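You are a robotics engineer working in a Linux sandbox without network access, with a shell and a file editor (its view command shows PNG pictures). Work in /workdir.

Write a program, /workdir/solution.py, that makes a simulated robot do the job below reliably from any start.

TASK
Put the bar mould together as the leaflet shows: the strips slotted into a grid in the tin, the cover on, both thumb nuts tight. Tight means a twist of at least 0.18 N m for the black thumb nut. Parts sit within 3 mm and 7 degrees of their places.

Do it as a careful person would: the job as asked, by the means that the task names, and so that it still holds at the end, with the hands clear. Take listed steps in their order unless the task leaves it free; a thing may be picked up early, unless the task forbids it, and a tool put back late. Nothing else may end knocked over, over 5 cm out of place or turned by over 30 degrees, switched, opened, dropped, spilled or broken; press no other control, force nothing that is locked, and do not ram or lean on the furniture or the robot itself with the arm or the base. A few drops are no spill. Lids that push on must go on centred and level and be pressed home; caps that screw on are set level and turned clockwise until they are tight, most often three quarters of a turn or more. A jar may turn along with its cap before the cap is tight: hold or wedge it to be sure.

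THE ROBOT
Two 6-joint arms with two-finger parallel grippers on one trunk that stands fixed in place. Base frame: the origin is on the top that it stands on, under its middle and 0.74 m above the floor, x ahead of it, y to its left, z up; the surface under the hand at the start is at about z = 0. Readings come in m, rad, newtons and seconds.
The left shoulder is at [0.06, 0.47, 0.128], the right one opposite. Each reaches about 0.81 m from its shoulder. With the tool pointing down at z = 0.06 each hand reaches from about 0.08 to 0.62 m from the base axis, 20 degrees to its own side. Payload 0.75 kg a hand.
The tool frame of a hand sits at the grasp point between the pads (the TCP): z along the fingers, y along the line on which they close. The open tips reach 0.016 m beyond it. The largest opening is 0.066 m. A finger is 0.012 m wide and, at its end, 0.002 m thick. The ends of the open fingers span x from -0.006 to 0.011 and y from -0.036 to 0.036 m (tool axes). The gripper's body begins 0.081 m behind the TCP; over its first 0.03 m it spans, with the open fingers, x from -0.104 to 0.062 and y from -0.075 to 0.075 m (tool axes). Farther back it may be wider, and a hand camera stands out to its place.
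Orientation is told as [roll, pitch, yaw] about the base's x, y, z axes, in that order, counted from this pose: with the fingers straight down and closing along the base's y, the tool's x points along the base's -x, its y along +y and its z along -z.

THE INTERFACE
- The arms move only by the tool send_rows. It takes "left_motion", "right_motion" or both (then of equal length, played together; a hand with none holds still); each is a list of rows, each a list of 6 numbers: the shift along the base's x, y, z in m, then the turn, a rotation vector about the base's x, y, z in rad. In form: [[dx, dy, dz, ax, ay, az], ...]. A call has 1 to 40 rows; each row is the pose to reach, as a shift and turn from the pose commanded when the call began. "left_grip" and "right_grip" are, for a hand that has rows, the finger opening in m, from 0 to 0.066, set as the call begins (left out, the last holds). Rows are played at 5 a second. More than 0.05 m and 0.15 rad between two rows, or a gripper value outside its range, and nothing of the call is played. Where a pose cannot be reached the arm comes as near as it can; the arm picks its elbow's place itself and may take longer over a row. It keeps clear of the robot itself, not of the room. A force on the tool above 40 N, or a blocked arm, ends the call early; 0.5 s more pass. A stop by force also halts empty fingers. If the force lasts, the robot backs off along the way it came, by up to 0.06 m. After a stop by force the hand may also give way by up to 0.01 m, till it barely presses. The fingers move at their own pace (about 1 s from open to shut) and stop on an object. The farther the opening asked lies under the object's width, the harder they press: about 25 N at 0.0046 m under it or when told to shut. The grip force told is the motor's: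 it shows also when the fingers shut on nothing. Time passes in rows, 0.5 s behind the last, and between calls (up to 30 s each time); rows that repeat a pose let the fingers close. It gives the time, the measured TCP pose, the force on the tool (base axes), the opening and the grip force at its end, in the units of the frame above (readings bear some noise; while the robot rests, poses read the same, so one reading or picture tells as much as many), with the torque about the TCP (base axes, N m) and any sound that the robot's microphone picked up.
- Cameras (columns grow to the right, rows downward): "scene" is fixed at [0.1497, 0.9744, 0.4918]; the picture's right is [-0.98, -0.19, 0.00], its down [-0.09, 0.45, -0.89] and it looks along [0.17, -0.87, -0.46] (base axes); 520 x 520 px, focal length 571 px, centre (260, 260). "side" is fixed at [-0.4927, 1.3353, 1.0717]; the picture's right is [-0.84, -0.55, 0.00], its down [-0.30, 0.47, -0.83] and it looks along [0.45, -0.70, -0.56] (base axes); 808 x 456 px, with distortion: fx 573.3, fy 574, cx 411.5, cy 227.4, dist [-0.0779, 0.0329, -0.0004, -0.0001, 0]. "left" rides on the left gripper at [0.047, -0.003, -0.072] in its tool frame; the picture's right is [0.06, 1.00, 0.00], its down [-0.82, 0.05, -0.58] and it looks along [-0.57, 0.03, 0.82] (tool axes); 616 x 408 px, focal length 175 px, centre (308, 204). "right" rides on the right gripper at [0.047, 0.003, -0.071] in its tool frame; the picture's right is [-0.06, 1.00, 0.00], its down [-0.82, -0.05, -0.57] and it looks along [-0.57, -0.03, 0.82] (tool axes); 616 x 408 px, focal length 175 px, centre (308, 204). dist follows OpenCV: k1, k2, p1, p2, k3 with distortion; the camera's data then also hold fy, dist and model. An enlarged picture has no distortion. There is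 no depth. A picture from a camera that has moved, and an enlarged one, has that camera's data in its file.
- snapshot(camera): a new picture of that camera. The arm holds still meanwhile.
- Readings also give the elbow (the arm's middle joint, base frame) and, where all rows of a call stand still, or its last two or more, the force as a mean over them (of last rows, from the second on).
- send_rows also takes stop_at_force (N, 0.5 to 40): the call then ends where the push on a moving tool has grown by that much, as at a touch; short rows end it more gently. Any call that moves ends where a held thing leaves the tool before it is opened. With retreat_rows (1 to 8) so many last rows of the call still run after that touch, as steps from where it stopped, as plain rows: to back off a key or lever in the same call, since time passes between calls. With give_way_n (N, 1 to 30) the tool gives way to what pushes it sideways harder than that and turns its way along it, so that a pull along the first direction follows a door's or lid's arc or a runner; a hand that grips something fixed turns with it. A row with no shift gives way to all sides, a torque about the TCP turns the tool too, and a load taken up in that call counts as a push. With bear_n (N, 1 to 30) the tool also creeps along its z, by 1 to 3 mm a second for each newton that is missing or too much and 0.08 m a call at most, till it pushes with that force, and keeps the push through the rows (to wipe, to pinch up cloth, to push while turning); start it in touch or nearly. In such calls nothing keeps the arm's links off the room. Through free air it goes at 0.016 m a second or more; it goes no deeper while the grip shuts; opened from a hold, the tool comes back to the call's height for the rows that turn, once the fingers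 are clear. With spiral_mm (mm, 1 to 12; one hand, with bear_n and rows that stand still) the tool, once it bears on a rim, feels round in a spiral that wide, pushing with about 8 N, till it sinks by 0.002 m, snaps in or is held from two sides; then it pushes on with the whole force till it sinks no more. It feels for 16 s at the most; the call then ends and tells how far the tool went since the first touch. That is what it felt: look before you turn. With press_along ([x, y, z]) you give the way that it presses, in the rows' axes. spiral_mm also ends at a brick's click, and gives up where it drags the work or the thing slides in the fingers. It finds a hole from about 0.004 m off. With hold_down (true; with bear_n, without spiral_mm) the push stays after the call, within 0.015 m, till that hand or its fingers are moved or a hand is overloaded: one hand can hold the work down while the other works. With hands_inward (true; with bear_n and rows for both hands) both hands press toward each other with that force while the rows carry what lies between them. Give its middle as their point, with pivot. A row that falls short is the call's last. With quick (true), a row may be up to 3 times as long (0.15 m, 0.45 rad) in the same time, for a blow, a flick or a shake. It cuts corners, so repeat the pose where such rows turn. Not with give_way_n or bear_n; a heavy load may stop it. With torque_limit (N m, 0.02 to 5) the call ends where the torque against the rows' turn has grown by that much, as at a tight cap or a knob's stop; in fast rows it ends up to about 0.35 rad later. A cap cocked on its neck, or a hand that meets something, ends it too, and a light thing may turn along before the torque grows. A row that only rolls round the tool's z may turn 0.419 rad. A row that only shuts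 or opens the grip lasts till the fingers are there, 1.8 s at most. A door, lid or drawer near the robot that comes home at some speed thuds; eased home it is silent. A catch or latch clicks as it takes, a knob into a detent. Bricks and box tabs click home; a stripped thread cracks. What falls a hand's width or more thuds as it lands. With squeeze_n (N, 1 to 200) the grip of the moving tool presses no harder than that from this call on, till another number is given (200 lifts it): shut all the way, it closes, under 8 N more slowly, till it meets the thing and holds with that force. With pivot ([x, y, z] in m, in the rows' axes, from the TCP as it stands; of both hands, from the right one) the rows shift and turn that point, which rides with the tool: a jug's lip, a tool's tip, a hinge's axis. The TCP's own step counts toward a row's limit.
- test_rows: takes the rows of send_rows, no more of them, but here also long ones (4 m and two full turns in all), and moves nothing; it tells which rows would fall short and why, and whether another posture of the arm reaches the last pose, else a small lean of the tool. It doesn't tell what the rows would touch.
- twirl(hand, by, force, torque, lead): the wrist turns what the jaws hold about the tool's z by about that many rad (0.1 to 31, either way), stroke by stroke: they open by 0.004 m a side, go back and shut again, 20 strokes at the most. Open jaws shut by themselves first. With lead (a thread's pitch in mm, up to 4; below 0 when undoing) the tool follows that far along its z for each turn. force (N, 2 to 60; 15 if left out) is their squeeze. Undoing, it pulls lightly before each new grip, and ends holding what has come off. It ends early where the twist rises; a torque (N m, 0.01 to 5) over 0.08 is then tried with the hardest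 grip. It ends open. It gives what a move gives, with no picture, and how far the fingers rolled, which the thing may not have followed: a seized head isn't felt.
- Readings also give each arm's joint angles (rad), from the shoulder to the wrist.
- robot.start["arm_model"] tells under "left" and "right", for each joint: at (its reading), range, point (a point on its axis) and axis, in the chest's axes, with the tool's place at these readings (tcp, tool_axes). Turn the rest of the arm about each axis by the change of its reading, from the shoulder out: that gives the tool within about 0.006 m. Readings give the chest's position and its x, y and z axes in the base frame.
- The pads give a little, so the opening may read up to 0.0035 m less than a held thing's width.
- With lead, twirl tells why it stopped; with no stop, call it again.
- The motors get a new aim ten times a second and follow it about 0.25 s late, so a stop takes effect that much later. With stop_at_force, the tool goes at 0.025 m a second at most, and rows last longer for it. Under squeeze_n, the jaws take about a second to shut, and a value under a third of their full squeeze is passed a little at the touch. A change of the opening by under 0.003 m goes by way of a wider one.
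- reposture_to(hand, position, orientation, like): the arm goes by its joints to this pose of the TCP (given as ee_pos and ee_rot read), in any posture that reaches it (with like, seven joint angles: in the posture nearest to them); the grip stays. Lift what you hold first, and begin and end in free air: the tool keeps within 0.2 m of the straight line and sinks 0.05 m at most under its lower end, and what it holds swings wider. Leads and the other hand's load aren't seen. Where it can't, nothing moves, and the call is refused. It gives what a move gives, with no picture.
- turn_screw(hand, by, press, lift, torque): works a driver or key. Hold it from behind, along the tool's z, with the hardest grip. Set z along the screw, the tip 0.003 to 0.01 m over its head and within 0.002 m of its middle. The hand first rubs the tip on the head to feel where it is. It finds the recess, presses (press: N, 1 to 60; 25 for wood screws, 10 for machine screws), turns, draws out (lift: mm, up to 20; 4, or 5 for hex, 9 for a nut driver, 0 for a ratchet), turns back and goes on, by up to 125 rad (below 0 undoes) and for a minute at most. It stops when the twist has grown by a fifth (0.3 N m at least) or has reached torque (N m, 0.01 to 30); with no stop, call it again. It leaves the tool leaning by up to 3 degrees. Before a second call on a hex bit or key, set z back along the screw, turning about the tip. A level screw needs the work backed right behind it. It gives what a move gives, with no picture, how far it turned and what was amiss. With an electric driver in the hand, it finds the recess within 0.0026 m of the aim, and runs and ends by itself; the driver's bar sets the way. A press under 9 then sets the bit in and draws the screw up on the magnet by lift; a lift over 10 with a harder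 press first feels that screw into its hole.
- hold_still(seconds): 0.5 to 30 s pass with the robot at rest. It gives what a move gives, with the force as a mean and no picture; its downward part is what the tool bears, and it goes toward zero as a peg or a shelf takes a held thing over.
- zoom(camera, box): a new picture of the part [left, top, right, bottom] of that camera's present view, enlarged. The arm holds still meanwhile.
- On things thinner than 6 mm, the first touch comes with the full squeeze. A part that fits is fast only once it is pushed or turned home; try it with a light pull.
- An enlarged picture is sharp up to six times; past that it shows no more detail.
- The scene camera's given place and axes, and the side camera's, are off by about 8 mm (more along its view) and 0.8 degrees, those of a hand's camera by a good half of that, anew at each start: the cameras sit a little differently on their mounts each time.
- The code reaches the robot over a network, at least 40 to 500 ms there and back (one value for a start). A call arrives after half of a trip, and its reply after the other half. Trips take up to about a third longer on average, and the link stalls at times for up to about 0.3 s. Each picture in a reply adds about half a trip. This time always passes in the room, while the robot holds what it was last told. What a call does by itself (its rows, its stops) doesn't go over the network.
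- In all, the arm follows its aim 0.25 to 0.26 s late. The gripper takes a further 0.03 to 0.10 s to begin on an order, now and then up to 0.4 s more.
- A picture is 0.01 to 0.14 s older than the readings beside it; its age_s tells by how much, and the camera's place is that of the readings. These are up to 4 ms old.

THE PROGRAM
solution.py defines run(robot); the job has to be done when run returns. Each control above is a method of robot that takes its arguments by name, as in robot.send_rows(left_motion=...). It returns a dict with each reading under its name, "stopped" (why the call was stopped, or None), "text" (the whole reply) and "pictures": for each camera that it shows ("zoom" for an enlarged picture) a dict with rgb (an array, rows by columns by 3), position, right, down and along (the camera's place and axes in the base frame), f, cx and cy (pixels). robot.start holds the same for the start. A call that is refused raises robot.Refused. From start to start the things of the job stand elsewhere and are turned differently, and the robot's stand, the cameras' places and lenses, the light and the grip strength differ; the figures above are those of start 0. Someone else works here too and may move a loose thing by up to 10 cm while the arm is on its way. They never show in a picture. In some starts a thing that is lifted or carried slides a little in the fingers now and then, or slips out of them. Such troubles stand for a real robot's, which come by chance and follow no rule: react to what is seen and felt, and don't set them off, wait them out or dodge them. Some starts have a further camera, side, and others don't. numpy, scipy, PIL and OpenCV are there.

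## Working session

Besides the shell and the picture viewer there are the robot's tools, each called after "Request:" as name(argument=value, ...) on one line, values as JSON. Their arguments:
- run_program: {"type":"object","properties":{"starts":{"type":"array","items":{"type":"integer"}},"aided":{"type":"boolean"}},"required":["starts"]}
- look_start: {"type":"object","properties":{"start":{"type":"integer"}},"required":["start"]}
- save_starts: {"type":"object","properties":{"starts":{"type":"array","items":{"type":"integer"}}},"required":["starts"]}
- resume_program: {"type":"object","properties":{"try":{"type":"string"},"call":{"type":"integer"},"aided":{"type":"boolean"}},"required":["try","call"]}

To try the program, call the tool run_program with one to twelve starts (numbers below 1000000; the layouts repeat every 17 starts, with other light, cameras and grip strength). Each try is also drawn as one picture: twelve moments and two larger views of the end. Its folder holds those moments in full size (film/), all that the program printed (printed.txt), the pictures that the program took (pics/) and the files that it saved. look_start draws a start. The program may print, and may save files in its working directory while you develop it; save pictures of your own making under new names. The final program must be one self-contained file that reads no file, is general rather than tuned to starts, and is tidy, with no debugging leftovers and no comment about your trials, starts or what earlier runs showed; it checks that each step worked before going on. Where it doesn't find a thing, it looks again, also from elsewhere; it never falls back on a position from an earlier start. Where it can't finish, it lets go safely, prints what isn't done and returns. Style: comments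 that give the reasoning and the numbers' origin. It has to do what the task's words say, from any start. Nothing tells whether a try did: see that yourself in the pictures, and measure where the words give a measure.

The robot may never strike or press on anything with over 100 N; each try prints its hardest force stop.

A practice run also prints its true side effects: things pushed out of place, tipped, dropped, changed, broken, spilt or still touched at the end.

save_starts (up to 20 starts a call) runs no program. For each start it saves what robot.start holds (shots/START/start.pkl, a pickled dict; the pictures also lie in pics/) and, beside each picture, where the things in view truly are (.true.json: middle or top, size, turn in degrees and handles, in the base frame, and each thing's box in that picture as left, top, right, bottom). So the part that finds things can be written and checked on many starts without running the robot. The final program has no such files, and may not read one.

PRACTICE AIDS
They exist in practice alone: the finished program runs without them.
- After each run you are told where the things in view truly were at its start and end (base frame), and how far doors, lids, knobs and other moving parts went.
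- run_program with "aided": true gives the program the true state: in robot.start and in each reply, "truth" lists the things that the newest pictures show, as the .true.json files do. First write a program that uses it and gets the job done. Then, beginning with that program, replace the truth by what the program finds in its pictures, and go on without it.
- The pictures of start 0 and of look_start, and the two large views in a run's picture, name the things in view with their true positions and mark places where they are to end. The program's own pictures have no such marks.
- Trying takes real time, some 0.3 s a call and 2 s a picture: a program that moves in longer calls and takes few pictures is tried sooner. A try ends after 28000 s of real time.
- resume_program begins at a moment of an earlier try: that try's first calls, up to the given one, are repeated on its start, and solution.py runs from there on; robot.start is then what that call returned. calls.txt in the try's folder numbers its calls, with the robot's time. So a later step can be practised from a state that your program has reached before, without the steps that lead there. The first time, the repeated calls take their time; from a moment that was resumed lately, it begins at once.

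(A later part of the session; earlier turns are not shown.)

```bash
cd /workdir; grep -l leaflet shots/*/pics/*.true.json | head; python3 -c "
import json,glob
for f in sorted(glob.glob('shots/*/pics/*.true.json')):
    for t in json.load(open(f))['things']:
        if t['name'] in ('leaflet','bar mould tin'): print(f,t)
"
cat > solution.py <<'EOF'
import numpy as np, pickle
from scipy.spatial.transform import Rotation as Rot
R0=np.diag([-1.,1.,-1.])
def pose(r):
    return np.array(r['left_ee_pos']), Rot.from_euler('xyz',r['left_ee_rot']).as_matrix()@R0
def run(robot):
    r=robot.start
    print([m for m in dir(robot) if not m.startswith('_')])
    print(r.get('truth'))
    p,R=pose(r)
    cmd=[p.copy(),R.copy()]
    def move(pt,Rt=R0,grip=None):
        d=np.array(pt)-cmd[0]; rv=Rot.from_matrix(Rt@cmd[1].T).as_rotvec()
        n=int(max(np.linalg.norm(d)/0.03,np.linalg.norm(rv)/0.12,1))+1
        rows=[list(np.r_[d,rv]*(i+1)/n) for i in range(n)]
        kw={} if grip is None else dict(left_grip=grip)
        r=robot.send_rows(left_motion=rows,**kw)
        cmd[0]=np.array(pt,float);cmd[1]=Rt
        print(r['text'],list(r['pictures']),list(r.keys()))
        return r
    z=robot.zoom(camera='left',box=[100,200,340,380])
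    print(z['text'],{k:(v if k!='rgb' else v.shape) for k,v in z['pictures']['zoom'].items()})
    move([0.40,0.19,0.16])
    robot.snapshot(camera='left')
    z=robot.zoom(camera='left',box=[200,200,416,380])
    move([0.36,0.19,0.12])
    robot.snapshot(camera='left')
    z=robot.zoom(camera='left',box=[150,0,466,210])
    print(z['text'],{k:(v if k!='rgb' else v.shape) for k,v in z['pictures']['zoom'].items()})
    z=robot.zoom(camera='left',box=[150,50,300,200])
    print(z['text'],{k:(v if k!='rgb' else v.shape) for k,v in z['pictures']['zoom'].items()})
    z=robot.zoom(camera='left',box=[320,50,470,200])
    move([0.24,0.45,0.12])
    move([0.22,0.45,0.07])
    robot.snapshot(camera='left')
    z=robot.zoom(camera='left',box=[100,0,516,250])
    z=robot.zoom(camera='left',box=[250,100,370,220])
    z=robot.zoom(camera='scene',box=[0,90,190,360])
    z=robot.zoom(camera='scene',box=[145,225,290,345])
    move([0.24,0.45,0.2])
EOF
```

```text
shots/10/pics/000_left.true.json
shots/10/pics/000_right.true.json
shots/10/pics/000_scene.true.json
shots/10/pics/000_side.true.json
shots/3/pics/000_left.true.json
shots/3/pics/000_right.true.json
shots/3/pics/000_scene.true.json
shots/3/pics/000_side.true.json
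shots/1/pics/000_left.true.json {'name': 'bar mould tin', 'centre': [0.367, 0.185, 0.032], 'size': [0.256, 0.134, 0.052], 'yaw': -90.0, 'tilt': 0, 'foot_top_z': [0.006, 0.058], 'box': [170, 106, 298, 178]}
shots/1/pics/000_right.true.json {'name': 'bar mould tin', 'centre': [0.367, 0.185, 0.032], 'size': [0.256, 0.134, 0.052], 'yaw': -90.0, 'tilt': 0, 'foot_top_z': [0.006, 0.058], 'box': [345, 124, 529, 209]}
shots/1/pics/000_scene.true.json {'name': 'bar mould tin', 'centre': [0.367, 0.185, 0.032], 'size': [0.256, 0.134, 0.052], 'yaw': -90.0, 'tilt': 0, 'foot_top_z': [0.006, 0.058], 'box': [185, 213, 308, 294]}
shots/1/pics/000_side.true.json {'name': 'bar mould tin', 'centre': [0.367, 0.185, 0.032], 'size': [0.256, 0.134, 0.052], 'yaw': -90.0, 'tilt': 0, 'foot_top_z': [0.006, 0.058], 'box': [399, 198, 496, 300]}
shots/10/pics/000_left.true.json {'name': 'leaflet', 'centre': [0.596, -0.495, 0.133], 'size': [0.42, 0.193, 0.265], 'yaw': -90.0, 'tilt': 0, 'foot_top_z': [0.0, 0.265]}
shots/10/pics/000_right.true.json {'name': 'leaflet', 'centre': [0.596, -0.495, 0.133], 'size': [0.42, 0.193, 0.265], 'yaw': -90.0, 'tilt': 0, 'foot_top_z': [0.0, 0.265], 'box': [149, 186, 483, 408]}
shots/10/pics/000_scene.true.json {'name': 'leaflet', 'centre': [0.596, -0.495, 0.133], 'size': [0.42, 0.193, 0.265], 'yaw': -90.0, 'tilt': 0, 'foot_top_z': [0.0, 0.265], 'box': [242, 27, 346, 160]}
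shots/10/pics/000_side.true.json {'name': 'leaflet', 'centre': [0.596, -0.495, 0.133], 'size': [0.42, 0.193, 0.265], 'yaw': -90.0, 'tilt': 0, 'foot_top_z': [0.0, 0.265], 'box': [740, 216, 827, 462]}
shots/3/pics/000_left.true.json {'name': 'bar mould tin', 'centre': [0.367, 0.135, 0.032], 'size': [0.256, 0.134, 0.052], 'yaw': -90.0, 'tilt': 0, 'foot_top_z': [0.006, 0.058], 'box': [86, 107, 239, 183]}
shots/3/pics/000_left.true.json {'name': 'leaflet', 'centre': [0.633, 0.093, 0.133], 'size': [0.42, 0.193, 0.265], 'yaw': -90.0, 'tilt': 0, 'foot_top_z': [0.0, 0.265], 'box': [23, 203, 266, 349]}
shots/3/pics/000_right.true.json {'name': 'bar mould tin', 'centre': [0.367, 0.135, 0.032], 'size': [0.256, 0.134, 0.052], 'yaw': -90.0, 'tilt': 0, 'foot_top_z': [0.006, 0.058], 'box': [318, 112, 503, 208]}
shots/3/pics/000_right.true.json {'name': 'leaflet', 'centre': [0.633, 0.093, 0.133], 'size': [0.42, 0.193, 0.265], 'yaw': -90.0, 'tilt': 0, 'foot_top_z': [0.0, 0.265], 'box': [257, 227, 515, 408]}
shots/3/pics/000_scene.true.json {'name': 'bar mould tin', 'centre': [0.367, 0.135, 0.032], 'size': [0.256, 0.134, 0.052], 'yaw': -90.0, 'tilt': 0, 'foot_top_z': [0.006, 0.058], 'box': [155, 232, 264, 311]}
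shots/3/pics/000_scene.true.json {'name': 'leaflet', 'centre': [0.633, 0.093, 0.133], 'size': [0.42, 0.193, 0.265], 'yaw': -90.0, 'tilt': 0, 'foot_top_z': [0.0, 0.265], 'box': [0, 96, 188, 313]}
shots/3/pics/000_side.true.json {'name': 'bar mould tin', 'centre': [0.367, 0.135, 0.032], 'size': [0.256, 0.134, 0.052], 'yaw': -90.0, 'tilt': 0, 'foot_top_z': [0.006, 0.058], 'box': [415, 193, 508, 279]}
shots/3/pics/000_side.true.json {'name': 'leaflet', 'centre': [0.633, 0.093, 0.133], 'size': [0.42, 0.193, 0.265], 'yaw': -90.0, 'tilt': 0, 'foot_top_z': [0.0, 0.265], 'box': [506, 69, 686, 282]}
```

Request:
run_program(starts=[0], aided=true)

```text
start 0: the program ran to its end; ended at 11 s after 17 calls; force stops 0; side effects: none; picture: runs/002_start0/film.png
truly, at the start (base frame, m): long slotted strip middle [0.241, 0.45, 0.019], turned -90.0 degrees; long slotted strip middle [0.277, 0.45, 0.019], turned -90.0 degrees; long slotted strip middle [0.313, 0.45, 0.019], turned -90.0 degrees; short slotted strip middle [0.349, 0.45, 0.019], turned -90.0 degrees; short slotted strip middle [0.385, 0.45, 0.019], turned -90.0 degrees; short slotted strip middle [0.421, 0.45, 0.019], turned -90.0 degrees; short slotted strip middle [0.457, 0.45, 0.019], turned -90.0 degrees; short slotted strip middle [0.493, 0.45, 0.019], turned -90.0 degrees; bar mould cover middle [0.232, -0.113, 0.016], turned 164.0 degrees; black thumb nut middle [0.21, 0.03, 0.008], turned 109.0 degrees; black thumb nut middle [0.487, 0.105, 0.008], turned 39.0 degrees; silver stripper bar middle [0.452, -0.545, 0.016], turned -90.0 degrees; thin guide pillar middle [0.437, -0.32, 0.054], turned -90.0 degrees; dark punch middle [0.367, -0.32, 0.032], turned -90.0 degrees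; blue punch plate middle [0.512, -0.545, 0.017], turned -90.0 degrees; round die middle [0.247, -0.47, 0.014], turned -90.0 degrees
truly, at the end (base frame, m): long slotted strip middle [0.241, 0.45, 0.019], turned -90.0 degrees; long slotted strip middle [0.277, 0.45, 0.019], turned -90.0 degrees; long slotted strip middle [0.313, 0.45, 0.019], turned -90.0 degrees; short slotted strip middle [0.349, 0.45, 0.019], turned -90.0 degrees; short slotted strip middle [0.385, 0.45, 0.019], turned -90.0 degrees; short slotted strip middle [0.421, 0.45, 0.019], turned -90.0 degrees; short slotted strip middle [0.457, 0.45, 0.019], turned -90.0 degrees; short slotted strip middle [0.493, 0.45, 0.019], turned -90.0 degrees; bar mould cover middle [0.232, -0.113, 0.016], turned 164.0 degrees; black thumb nut middle [0.21, 0.03, 0.008], turned 109.0 degrees; black thumb nut middle [0.487, 0.105, 0.008], turned 39.0 degrees; silver stripper bar middle [0.452, -0.545, 0.016], turned -90.0 degrees; thin guide pillar middle [0.437, -0.32, 0.054], turned -90.0 degrees; dark punch middle [0.367, -0.32, 0.032], turned -90.0 degrees; blue punch plate middle [0.512, -0.545, 0.017], turned -90.0 degrees; round die middle [0.247, -0.47, 0.014], turned -90.0 degrees
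e', 'right_torque', 'right_width', 'right_finger_force', 'right_joint angles', 'right_elbow', "left joints allow a turn about the tool's z of", 'chest position', 'chest axes', 'truth', 'pictures']
clock: 8.2
left_ee_pos: [0.2191, 0.4507, 0.0743]
left_ee_rot: [-0.005, -0.009, 0.0]
left_force: [2.5, 0.3, 2.5]
left_torque: [0.09, 0.18, -0.05]
left_width: 0.0662
left_finger_force: 0.0
left_joint angles: [0.115, -0.552, 0.0, 2.611, 0.005, 1.073, 0.112]
left_elbow: [-0.0458, 0.4789, 0.414]
right_ee_pos: [0.395, -0.4695, 0.2031]
right_ee_rot: [0.0, 0.014, 0.005]
right_force: [1.0, -0.4, 0.2]
right_torque: [-0.05, 0.05, -0.01]
right_width: 0.0663
right_finger_force: 0.1
right_joint angles: [0.002, -0.066, 0.0, 1.733, 0.0, 1.491, -0.003]
right_elbow: [0.103, -0.4708, 0.4314]
left joints allow a turn about the tool's z of: [3.142, -2.793]
chest position: [0.0001, 0.0001, 0.1279]
chest axes: [[1.0, 0.0, 0.0], [0.0, 1.0, 0.0], [0.0, 0.0, 1.0]] [] ['stopped', 'text', 'clock', 'left_ee_pos', 'left_ee_rot', 'left_force', 'left_torque', 'left_width', 'left_finger_force', 'left_joint angles', 'left_elbow', 'right_ee_pos', 'right_ee_rot', 'right_force', 'right_torque', 'right_width', 'right_finger_force', 'right_joint angles', 'right_elbow', "left joints allow a turn about the tool's z of", 'chest position', 'chest axes', 'truth', 'pictures']
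clock: 10.9
left_ee_pos: [0.2369, 0.4493, 0.1983]
left_ee_rot: [-0.005, -0.001, 0.0]
left_force: [-3.8, 1.0, -5.4]
left_torque: [0.04, -0.21, 0.01]
left_width: 0.0662
left_finger_force: 0.2
left_joint angles: [0.112, -0.607, 0.0, 2.213, 0.005, 1.534, 0.112]
left_elbow: [-0.0621, 0.4837, 0.4078]
right_ee_pos: [0.395, -0.4695, 0.203]
right_ee_rot: [0.0, 0.014, 0.005]
right_force: [1.5, 0.2, -0.4]
right_torque: [-0.03, 0.03, 0.05]
right_width: 0.0663
right_finger_force: 0.0
right_joint angles: [0.002, -0.066, 0.0, 1.733, 0.0, 1.491, -0.003]
right_elbow: [0.0999, -0.4695, 0.4321]
left joints allow a turn about the tool's z of: [3.142, -2.793]
chest position: [0.0001, 0.0001, 0.1279]
chest axes: [[1.0, 0.0, 0.0], [0.0, 1.0, 0.0], [0.0, 0.0, 1.0]] [] ['stopped', 'text', 'clock', 'left_ee_pos', 'left_ee_rot', 'left_force', 'left_torque', 'left_width', 'left_finger_force', 'left_joint angles', 'left_elbow', 'right_ee_pos', 'right_ee_rot', 'right_force', 'right_torque', 'right_width', 'right_finger_force', 'right_joint angles', 'right_elbow', "left joints allow a turn about the tool's z of", 'chest position', 'chest axes', 'truth', 'pictures']
```

```bash
cd /workdir; ls -R runs/002_start0 | head -70; cat runs/002_start0/calls.txt | cut -c1-300; grep -v "^left_\|^right_\|^chest" runs/002_start0/printed.txt | cut -c1-600 | head -50
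```

```text
runs/002_start0:
calls.txt
film
film.png
pics
printed.txt
solution.py

runs/002_start0/film:
00_0s.png
01_0s.png
02_0s.png
03_7s.png
04_7s.png
05_7s.png
06_7s.png
07_7s.png
08_7s.png
09_11s.png
10_11s.png
11_11s.png

runs/002_start0/pics:
000_left.json
000_left.png
000_right.json
000_right.png
000_scene.json
000_scene.png
000_side.json
000_side.png
001_zoom.json
001_zoom.png
003_left.json
003_left.png
004_zoom.json
004_zoom.png
006_left.json
006_left.png
007_zoom.json
007_zoom.png
008_zoom.json
008_zoom.png
009_zoom.json
009_zoom.png
013_left.json
013_left.png
014_zoom.json
014_zoom.png
015_zoom.json
015_zoom.png
016_zoom.json
016_zoom.png
017_zoom.json
017_zoom.png
1 0.2 s zoom
2 2.3 s send_rows
3 2.5 s snapshot
4 2.7 s zoom
5 3.8 s send_rows
6 3.9 s snapshot
7 4.1 s zoom
8 4.3 s zoom
9 4.5 s zoom
10 7.2 s send_rows
11 8.2 s send_rows
12 8.4 s snapshot
13 8.6 s zoom
14 8.8 s zoom
15 9.0 s zoom
16 9.2 s zoom
17 10.9 s send_rows
['Refused', 'start']
[{'name': 'long slotted strip', 'centre': [0.241, 0.45, 0.019], 'size': [0.191, 0.002, 0.03], 'yaw': -90.0, 'tilt': 0, 'foot_top_z': [0.004, 0.034]}, {'name': 'long slotted strip', 'centre': [0.277, 0.45, 0.019], 'size': [0.191, 0.002, 0.03], 'yaw': -90.0, 'tilt': 0, 'foot_top_z': [0.004, 0.034]}, {'name': 'long slotted strip', 'centre': [0.313, 0.45, 0.019], 'size': [0.191, 0.002, 0.03], 'yaw': -90.0, 'tilt': 0, 'foot_top_z': [0.004, 0.034]}, {'name': 'short slotted strip', 'centre': [0.349, 0.45, 0.019], 'size': [0.127, 0.002, 0.03], 'yaw': -90.0, 'tilt': 0, 'foot_top_z': [0.004, 0.034]}, {'
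2.27 times; it has an f, cx and cy of its own {'position': array([0.2526, 0.3316, 0.344 ]), 'right': array([-0.0579,  0.9983,  0.0072]), 'down': array([0.8242, 0.0437, 0.5647]), 'along': array([ 0.5634,  0.0385, -0.8253]), 'f': 397.6, 'cx': 507.5, 'cy': 9.1, 'age_s': 0.03, 'rgb': (408, 616, 3)}
clock: 2.3
left joints allow a turn about the tool's z of: [3.665, -2.269]
clock: 3.8
left joints allow a turn about the tool's z of: [3.665, -2.269]
1.94 times; it has an f, cx and cy of its own {'position': array([0.3122, 0.1871, 0.1856]), 'right': array([-0.0605,  0.9981,  0.0114]), 'down': array([0.8223, 0.0434, 0.5674]), 'along': array([ 0.5659,  0.0437, -0.8234]), 'f': 340.8, 'cx': 308.0, 'cy': 396.3, 'age_s': 0.021, 'rgb': (408, 616, 3)}
2.72 times; it has an f, cx and cy of its own {'position': array([0.3121, 0.1872, 0.1855]), 'right': array([-0.0605,  0.9981,  0.0114]), 'down': array([0.8222, 0.0434, 0.5674]), 'along': array([ 0.5659,  0.0437, -0.8233]), 'f': 477.1, 'cx': 533.8, 'cy': 418.9, 'age_s': 0.045, 'rgb': (408, 616, 3)}
clock: 7.2
left joints allow a turn about the tool's z of: [3.142, -2.967]
clock: 8.2
left joints allow a turn about the tool's z of: [3.142, -2.793]
clock: 10.9
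left joints allow a turn about the tool's z of: [3.142, -2.793]
```

```bash
cd /workdir; cat > mont.py <<'EOF'
import sys
from PIL import Image, ImageDraw
def mont(files,out,cols=2,scale=1.0,rot=False):
    ims=[Image.open(f).convert('RGB') for f in files]
    if rot: ims=[i.rotate(180) for i in ims]
    ims=[i.resize((int(i.width*scale),int(i.height*scale)),Image.LANCZOS) for i in ims]
    w=max(i.width for i in ims);h=max(i.height for i in ims)
    rows=(len(ims)+cols-1)//cols
    W=Image.new('RGB',(w*cols,h*rows))
    for k,i in enumerate(ims):
        ImageDraw.Draw(i).text((3,3),'/'.join(files[k].split('/')[-3::2])[-40:],fill=(255,255,0))
        W.paste(i,(w*(k%cols),h*(k//cols)))
    W.save(out)
if __name__=='__main__':
    a=sys.argv[1:]
    out=a[0];cols=int(a[1]);scale=float(a[2]);rot=False
    if scale<0: scale=-scale;rot=True
    mont(a[3:],out,cols,scale,rot)
EOF
P=runs/002_start0/pics; python3 mont.py tmp/a.png 2 -1.2 $P/001_zoom.png $P/004_zoom.png $P/006_left.png $P/007_zoom.png $P/008_zoom.png $P/009_zoom.png;  python3 mont.py tmp/b.png 2 1.2 $P/013_left.png $P/014_zoom.png $P/015_zoom.png $P/016_zoom.png $P/017_zoom.png
```

```text
(no output)
```

View /workdir/tmp/a.png

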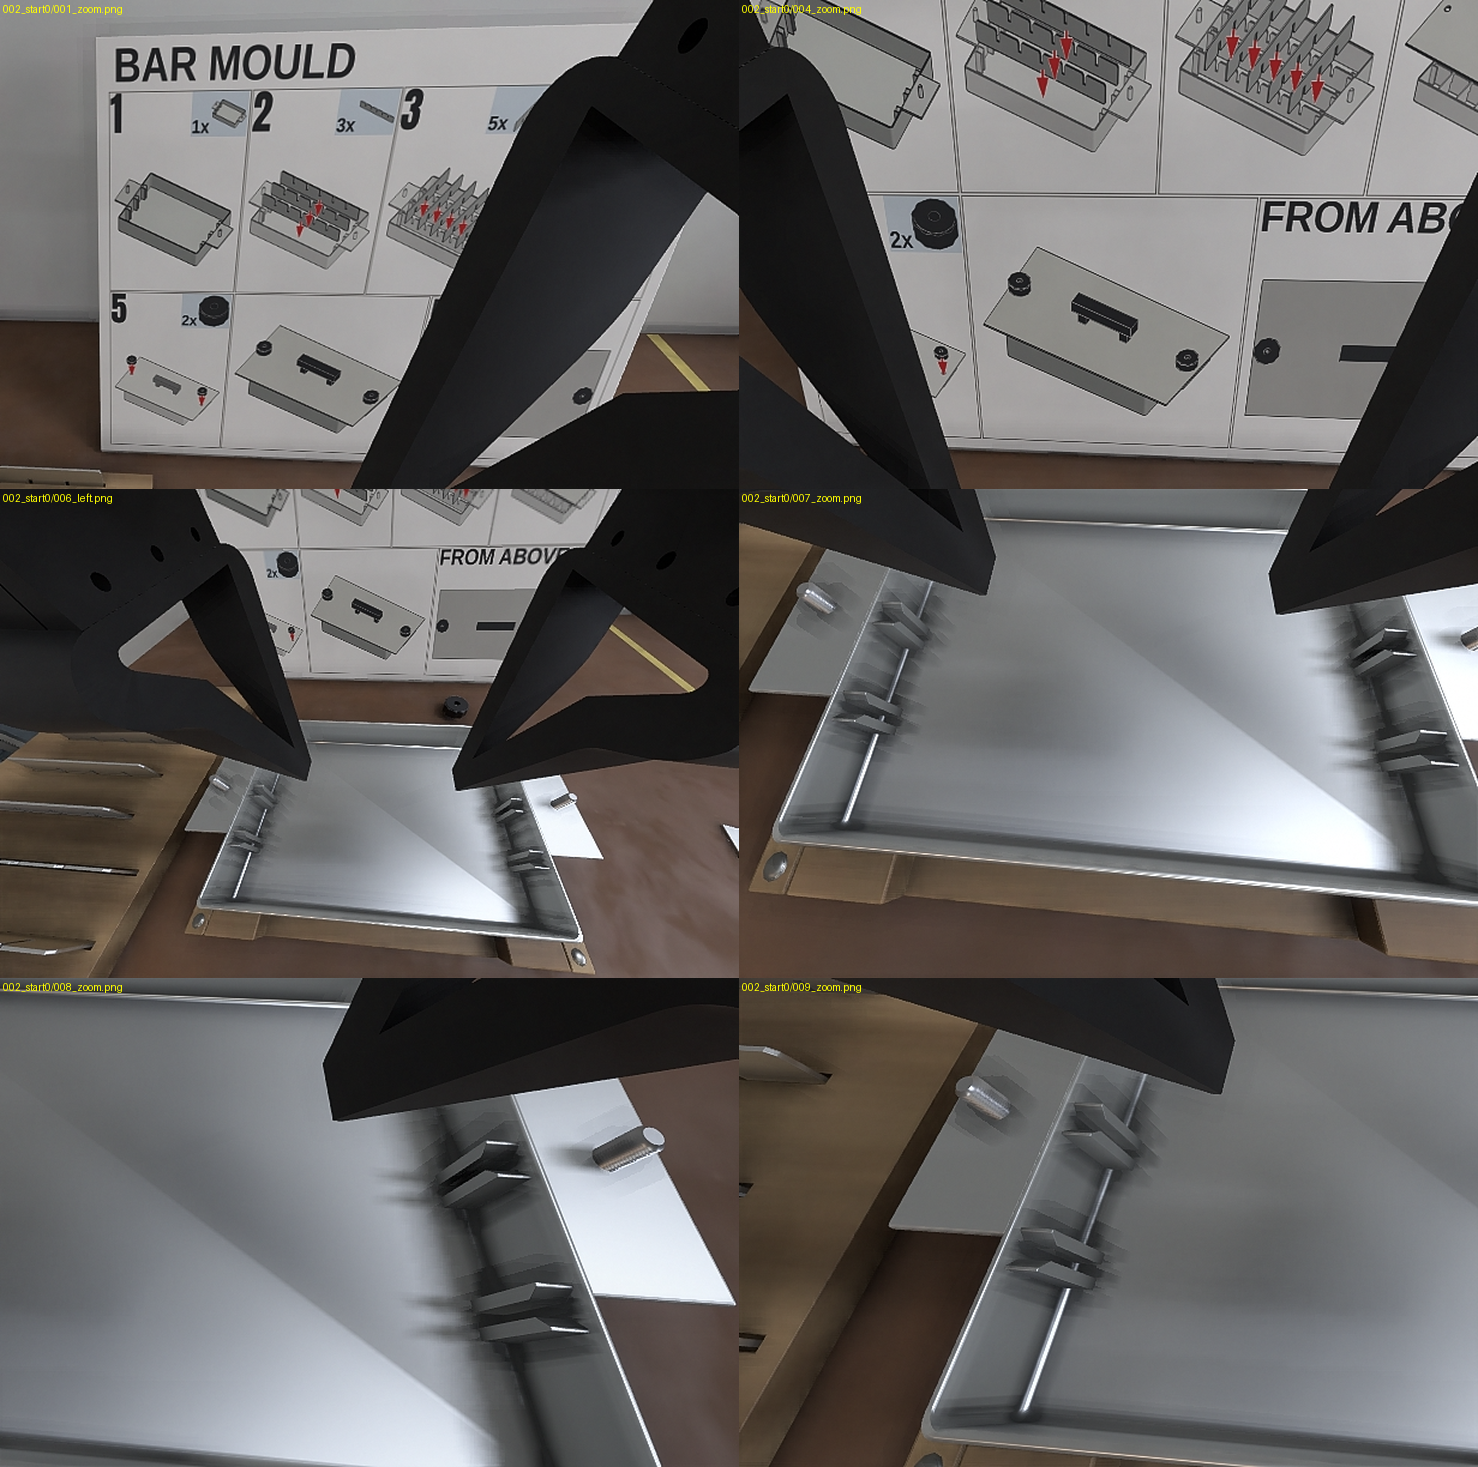

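View /workdir/tmp/b.png

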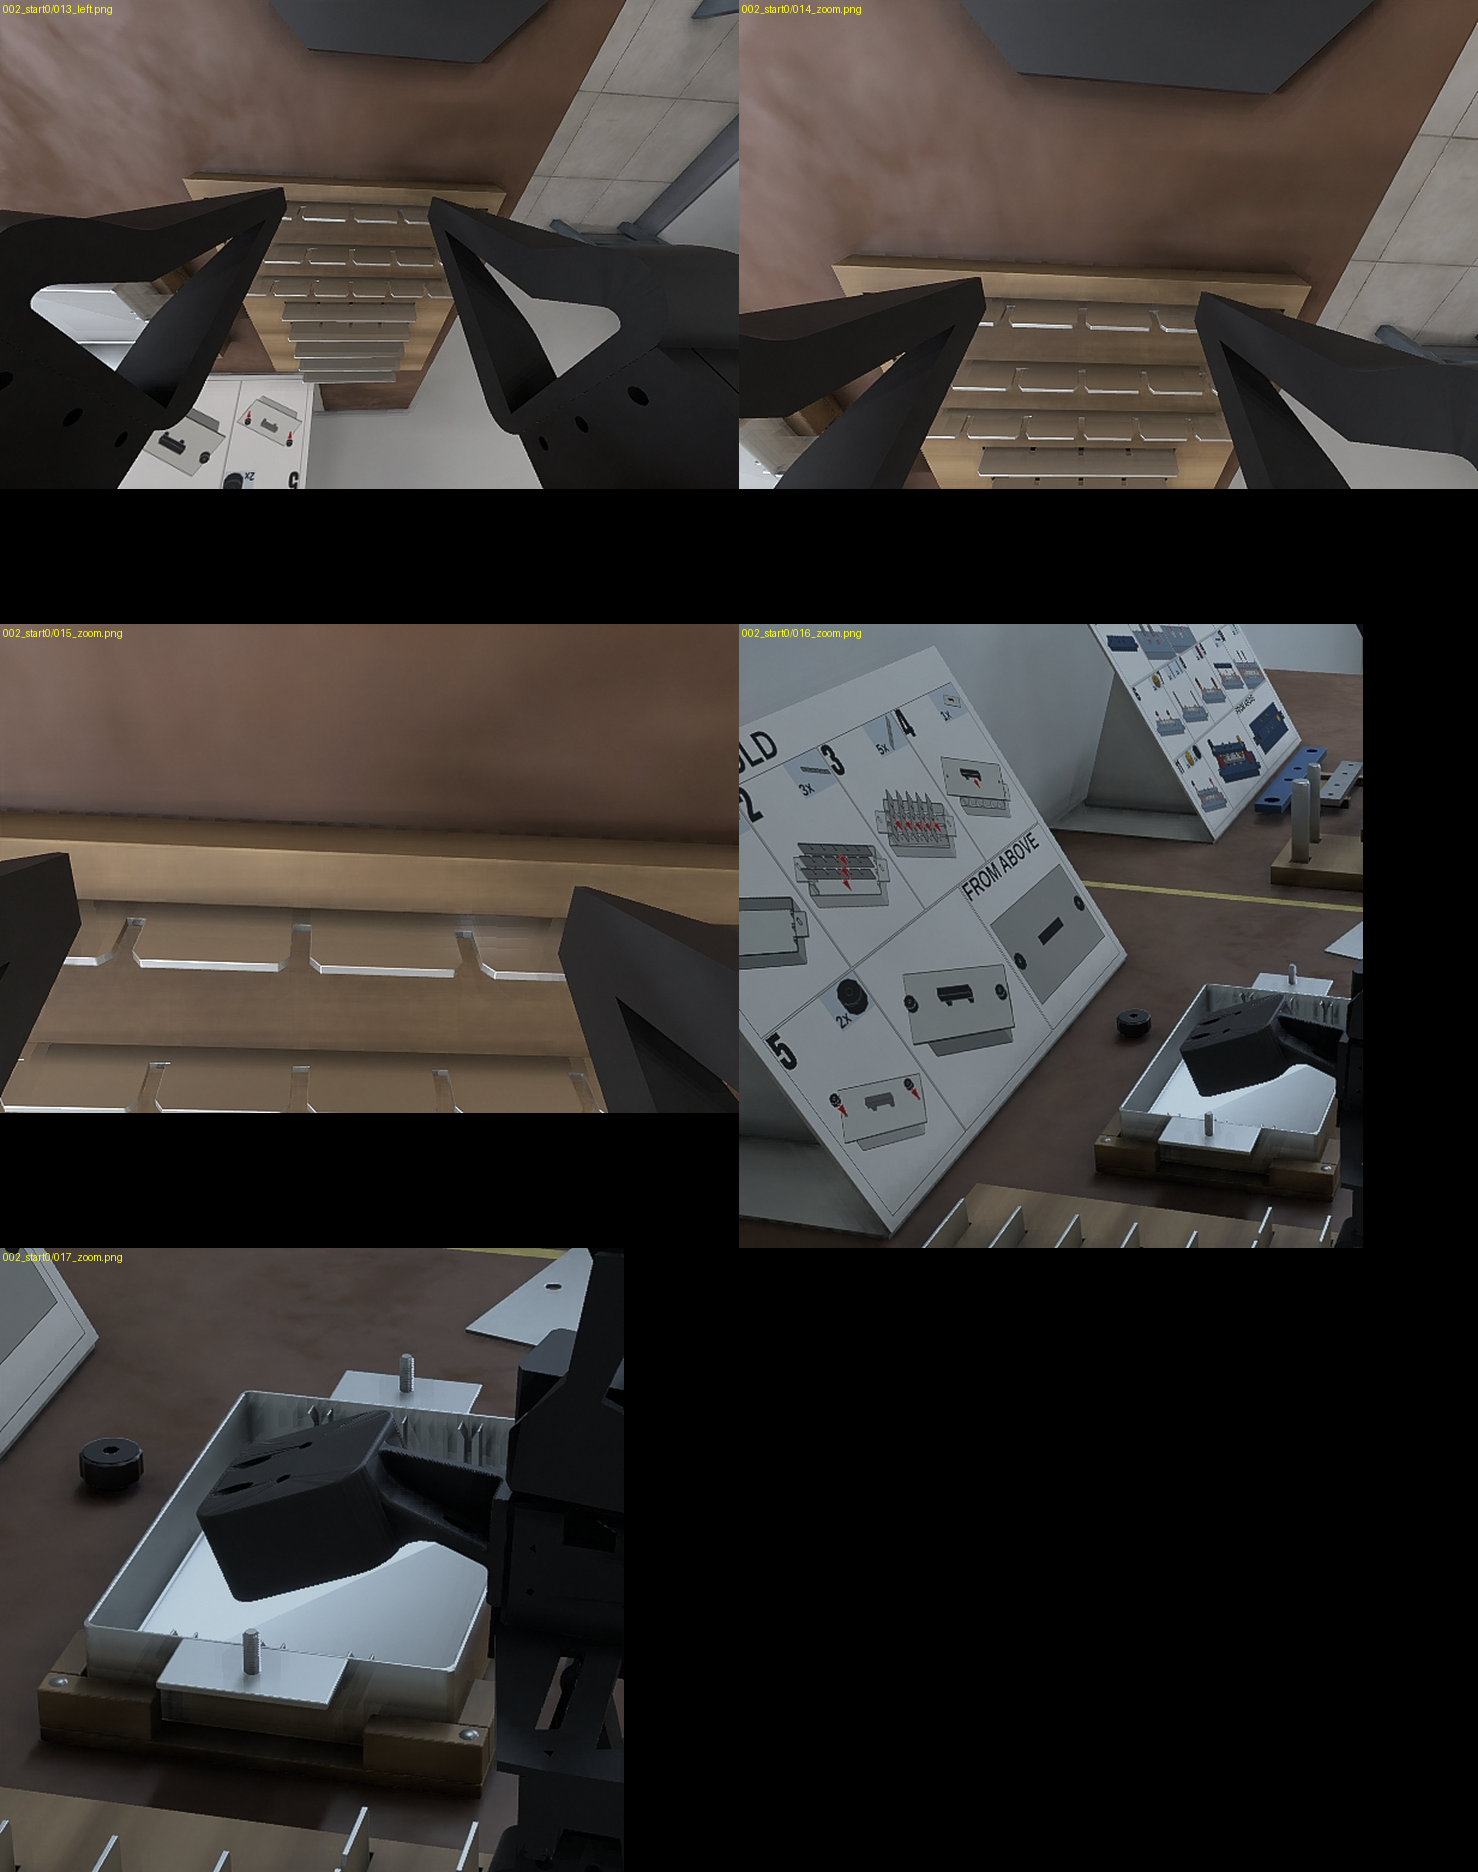

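```bash
cd /workdir; mkdir -p dev; cat > dev/ex_base.py <<'EOF'
import numpy as np, pickle, time
from scipy.spatial.transform import Rotation as Rot
R0=np.diag([-1.,1.,-1.])
def RR(yaw=0,pitch=0,roll=0):
    # pitch/roll in the yawed frame
    return Rot.from_euler('xyz',np.radians([roll,pitch,yaw])).as_matrix()@R0
LOG=[]
class Rec:
    def __init__(s,robot): s.r=robot; s.start=robot.start; s.Refused=robot.Refused; s.n=0; s.keep('start',{},robot.start)
    def keep(s,name,kw,r):
        d={k:v for k,v in r.items() if k not in('pictures','scene','left','right','side')}
        d['pictures']={c:{k:v for k,v in p.items() if k!='rgb'} for c,p in r.get('pictures',{}).items()}
        LOG.append((name,kw,d))
    def __getattr__(s,name):
        def f(**kw):
            r=getattr(s.r,name)(**kw); s.keep(name,kw,r); return r
        return f
class Arm:
    def __init__(s,robot,side):
        s.robot=robot;s.side=side;s.read(robot.start);s.cp=s.p.copy();s.cR=s.R.copy()
    def read(s,r):
        s.p=np.array(r[s.side+'_ee_pos']);s.R=Rot.from_euler('xyz',r[s.side+'_ee_rot']).as_matrix()@R0;s.last=r
    def move(s,pt,Rt=None,grip=None,step=0.03,hold=0,**kw):
        if Rt is None: Rt=s.cR
        d=np.array(pt)-s.cp; rv=Rot.from_matrix(Rt@s.cR.T).as_rotvec()
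        n=int(max(np.linalg.norm(d)/step,np.linalg.norm(rv)/0.12))+1
        rows=[[float(x) for x in np.r_[d,rv]*min(1,(i+1)/n)] for i in range(n+hold)]
        if grip is not None: kw[s.side+'_grip']=grip
        kw[s.side+'_motion']=rows
        r=s.robot.send_rows(**kw)
        s.cp=np.array(pt,float);s.cR=Rt;s.read(r)
        print(s.side,'cmd',s.cp.round(4),'err',((s.p-s.cp)*1000).round(1),np.degrees(Rot.from_matrix(s.R@s.cR.T).as_rotvec()).round(2),'F',r[s.side+'_force'],'w',r[s.side+'_width'],r[s.side+'_finger_force'],r['stopped'])
        return r
    def snap(s): return s.robot.snapshot(camera=s.side)['pictures'][s.side]
    def zoom(s,box): return s.robot.zoom(camera=s.side,box=box)['pictures']['zoom']
def run(robot):
    robot=Rec(robot)
    try: job(robot,Arm(robot,'left'),Arm(robot,'right'))
    finally: pickle.dump(LOG,open('log.pkl','wb'))
EOF
cat > dev/ex1.py <<'EOF'
def job(robot,L,Rr):
    print(robot.start['text'][-600:])
    W=[103,0,513,272]
    # tin from several sides
    L.move([0.367,0.185,0.17],RR(0)); L.snap(); L.zoom([154,0,462,204])
    L.move([0.367,0.185,0.17],RR(90)); L.snap(); L.zoom([154,0,462,204])
    L.move([0.367,0.275,0.10],RR(90)); L.snap(); L.zoom([205,40,411,176]); 
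    L.move([0.367,0.255,0.075],RR(90)); L.snap(); L.zoom([205,120,411,256]); L.zoom([257,170,359,238])
    L.move([0.367,0.185,0.17],RR(0))
    L.move([0.367,0.185,0.17],RR(-90)); L.snap(); L.zoom([154,0,462,204])
    L.move([0.367,0.10,0.10],RR(-90)); L.snap(); L.zoom([205,40,411,176]); 
    L.move([0.367,0.16,0.07],RR(-90)); L.snap(); L.zoom([205,150,411,286]); 
    L.move([0.367,0.185,0.17],RR(-90))
    # rack
    L.move([0.277,0.45,0.15],RR(-90),grip=0.02); L.snap(); L.zoom([154,0,462,204])
    L.move([0.277,0.45,0.07],RR(-90)); L.snap(); L.zoom([154,0,462,204]); L.zoom([257,150,359,218])
    L.move([0.33,0.45,0.15],RR(0),grip=0.066); L.snap(); L.zoom([154,0,462,204])
    # nut
    L.move([0.22,0.03,0.15],RR(-60)); L.snap()
    L.move([0.22,0.03,0.06],RR(-60)); L.snap(); L.zoom([257,100,359,168])
    L.move([0.33,0.3,0.2],RR(0))
    # cover with the right
    Rr.move([0.3,-0.3,0.25],RR(40))
    Rr.move([0.232,-0.113,0.16],RR(74)); Rr.snap(); Rr.zoom([154,0,462,204])
    Rr.move([0.232,-0.113,0.09],RR(74)); Rr.snap(); Rr.zoom([205,60,411,196])
    Rr.move([0.232,-0.113,0.12],RR(-16)); Rr.snap(); Rr.zoom([154,0,462,204])
    Rr.move([0.232,-0.113,0.2],RR(-16))
EOF
cat dev/ex_base.py dev/ex1.py > solution.py
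```

```text
(no output)
```

Request:
run_program(starts=[1])

```text
start 1: the program ran to its end; ended at 60 s after 51 calls; force stops 0; side effects: none; picture: runs/003_start1/film.png
truly, at the start (base frame, m): long slotted strip middle [0.241, 0.45, 0.019], turned -90.0 degrees; long slotted strip middle [0.277, 0.45, 0.019], turned -90.0 degrees; long slotted strip middle [0.313, 0.45, 0.019], turned -90.0 degrees; short slotted strip middle [0.349, 0.45, 0.019], turned -90.0 degrees; short slotted strip middle [0.385, 0.45, 0.019], turned -90.0 degrees; short slotted strip middle [0.421, 0.45, 0.019], turned -90.0 degrees; short slotted strip middle [0.457, 0.45, 0.019], turned -90.0 degrees; short slotted strip middle [0.493, 0.45, 0.019], turned -90.0 degrees; bar mould cover middle [0.37, -0.118, 0.016], turned 173.0 degrees; black thumb nut middle [0.161, 0.216, 0.008], turned -145.0 degrees; black thumb nut middle [0.496, 0.137, 0.008], turned 48.0 degrees; bar mould tin middle [0.367, 0.185, 0.032], turned -90.0 degrees; dark punch middle [0.367, -0.26, 0.032], turned -90.0 degrees; brass stop pin middle [0.302, -0.26, 0.019], turned -90.0 degrees; thick guide pillar middle [0.437, -0.26, 0.054], turned -90.0 degrees; dark punch middle [0.367, -0.32, 0.032], turned -90.0 degrees
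truly, at the end (base frame, m): long slotted strip middle [0.241, 0.45, 0.019], turned -90.0 degrees; long slotted strip middle [0.277, 0.45, 0.019], turned -90.0 degrees; long slotted strip middle [0.313, 0.45, 0.019], turned -90.0 degrees; short slotted strip middle [0.349, 0.45, 0.019], turned -90.0 degrees; short slotted strip middle [0.385, 0.45, 0.019], turned -90.0 degrees; short slotted strip middle [0.421, 0.45, 0.019], turned -90.0 degrees; short slotted strip middle [0.457, 0.45, 0.019], turned -90.0 degrees; short slotted strip middle [0.493, 0.45, 0.019], turned -90.0 degrees; bar mould cover middle [0.37, -0.118, 0.016], turned 173.0 degrees; black thumb nut middle [0.161, 0.216, 0.008], turned -145.0 degrees; black thumb nut middle [0.496, 0.137, 0.008], turned 48.0 degrees; brass stop pin middle [0.302, -0.26, 0.019], turned -90.0 degrees; dark punch middle [0.367, -0.26, 0.032], turned -90.0 degrees; bar mould tin middle [0.367, 0.185, 0.032], turned -90.0 degrees; brass stop pin middle [0.302, -0.32, 0.019], turned -90.0 degrees; thick guide pillar middle [0.437, -0.26, 0.054], turned -90.0 degrees

right_ee_rot: [-0.012, 0.007, 0.003]
right_force: [1.5, 2.0, 1.4]
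right_torque: [-0.06, 0.04, -0.02]
right_width: 0.0661
right_finger_force: 0.1
right_joint angles: [1.121, 0.801, 0.0, 0.342, 0.002, 2.014, 1.117]
right_elbow: [0.1729, -0.2382, 0.2922]
chest position: [0.0001, 0.0001, 0.1281]
chest axes: [[1.0, -0.0002, 0.0], [0.0002, 1.0, 0.0], [0.0, 0.0, 1.0]]
left cmd [0.367 0.185 0.17 ] err [-4.2  3.9 -2. ] [0.51 0.63 0.34] F [-6.1, 5.6, -2.5] w 0.0662 0.2 None
left cmd [0.367 0.185 0.17 ] err [-2.6  3.7 -2.9] [1.37 0.4  0.13] F [-2.1, 2.6, -0.3] w 0.0662 0.1 None
left cmd [0.367 0.275 0.1  ] err [-2.6 -0.4 -5. ] [1.49 0.8  0.08] F [8.5, -5.2, -0.3] w 0.0662 0.1 None
left cmd [0.367 0.255 0.075] err [-2.   0.8  2.3] [ 0.8  -0.17  0.07] F [1.1, -1.1, 3.1] w 0.0662 0.0 None
left cmd [0.367 0.185 0.17 ] err [-2.6  3.7 -2.6] [0.23 0.   0.52] F [-7.3, 7.5, -3.6] w 0.0662 0.0 None
left cmd [0.367 0.185 0.17 ] err [-3.1  2.1 -2.7] [0.11 1.09 0.51] F [-2.4, 3.9, -0.4] w 0.0662 0.0 None
left cmd [0.367 0.1   0.1  ] err [-5.6  4.8 -3. ] [ 0.52  1.2  -0.12] F [-7.4, 8.3, -0.5] w 0.0662 0.1 None
left cmd [0.367 0.16  0.07 ] err [-3.3  1.5 -8.6] [0.8  1.6  0.11] F [9.1, -8.8, -1.8] w 0.0662 0.1 None
left cmd [0.367 0.185 0.17 ] err [ -3.5   1.4 -13.4] [ 0.98  1.89 -0.05] F [-0.6, -1.1, -5.0] w 0.0662 0.1 None
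left cmd [0.277 0.45  0.15 ] err [-0.4  0.   1.9] [-0.52  1.03 -0.02] F [6.7, -0.3, 1.2] w 0.0198 0.1 None
left cmd [0.277 0.45  0.07 ] err [-1.5  0.3  4.9] [-0.63  0.57 -0.01] F [0.9, -0.7, 3.5] w 0.0198 0.0 None
left cmd [0.33 0.45 0.15] err [-4.6  0.7 -1.5] [-0.4   0.29  0.23] F [-6.6, 0.6, -4.5] w 0.0663 0.0 None
left cmd [0.22 0.03 0.15] err [49.  91.5  0.8] [ 0.57 -0.03 24.02] F [-0.3, 28.9, -0.1] w 0.0663 0.1 None
left cmd [0.22 0.03 0.06] err [19.9 67.8  3.3] [-0.16  0.03  9.98] F [0.4, -1.2, 3.2] w 0.0663 0.1 None
left cmd [0.33 0.3  0.2 ] err [14.5 66.5 -7.7] [0.55 1.02 9.1 ] F [0.4, -1.0, -4.6] w 0.0663 0.0 None
right cmd [ 0.3  -0.3   0.25] err [0.5 1.8 5.6] [ 0.49  0.93 -0.13] F [5.9, 3.9, 2.6] w 0.0662 0.0 None
right cmd [ 0.232 -0.113  0.16 ] err [-1.9 -5.6  5.1] [-0.07  1.63 -0.04] F [-4.0, -6.2, -1.9] w 0.0662 0.0 None
right cmd [ 0.232 -0.113  0.09 ] err [-0.2 -2.7  9.7] [0.58 1.2  0.03] F [0.8, -0.1, 3.5] w 0.0662 0.0 None
right cmd [ 0.232 -0.113  0.12 ] err [-1.5 -4.6 -2.4] [-1.    0.05  0.18] F [0.6, 0.1, -5.1] w 0.0662 0.0 None
right cmd [ 0.232 -0.113  0.2  ] err [-0.3 -2.  -5. ] [-1.09  0.13  0.18] F [1.0, 0.3, -4.0] w 0.0662 0.0 None
```

```bash
cd /workdir; ls runs; ls runs/003*/ runs/003*/pics | grep -v json | tr '\n' ' '
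```

```text
002_start0
003_start1
runs/003_start1/: calls.txt film film.png log.pkl pics printed.txt solution.py  runs/003_start1/pics: 000_left.png 000_right.png 000_scene.png 000_side.png 002_left.png 003_zoom.png 006_left.png 007_zoom.png 009_left.png 010_zoom.png 012_left.png 013_zoom.png 014_zoom.png 019_left.png 020_zoom.png 022_left.png 023_zoom.png 025_left.png 026_zoom.png 030_left.png 031_zoom.png 034_left.png 035_zoom.png 036_zoom.png 038_left.png 039_zoom.png 042_left.png 045_left.png 046_zoom.png 051_right.png 052_zoom.png 054_right.png 055_zoom.png 058_right.png 059_zoom.png 
```

```bash
cd /workdir; python3 -c "
import pickle
L=pickle.load(open('runs/003_start1/log.pkl','rb'))
for i,(n,kw,r) in enumerate(L):
    if n=='send_rows':
        t=[l for l in r['text'].split('\n') if not l.startswith(('left_','right_','chest','clock','left joints','right joints'))]
        if t: print(i,t, r['left_joint angles'], r['left_ee_pos'])
"; P=runs/003_start1/pics; python3 mont.py tmp/a.png 2 1.25 $P/003_zoom.png $P/007_zoom.png $P/010_zoom.png $P/013_zoom.png $P/014_zoom.png $P/020_zoom.png $P/023_zoom.png $P/026_zoom.png
```

```text
35 ['left hand out of reach, approached as far as the arm can: row 13 (row 13: the arm would meet the other arm; short by 0.009 m and 0.017 rad)'] [1.031, 0.188, 0.0, 1.588, -0.003, 1.377, 0.403] [0.269, 0.1215, 0.1508]
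```

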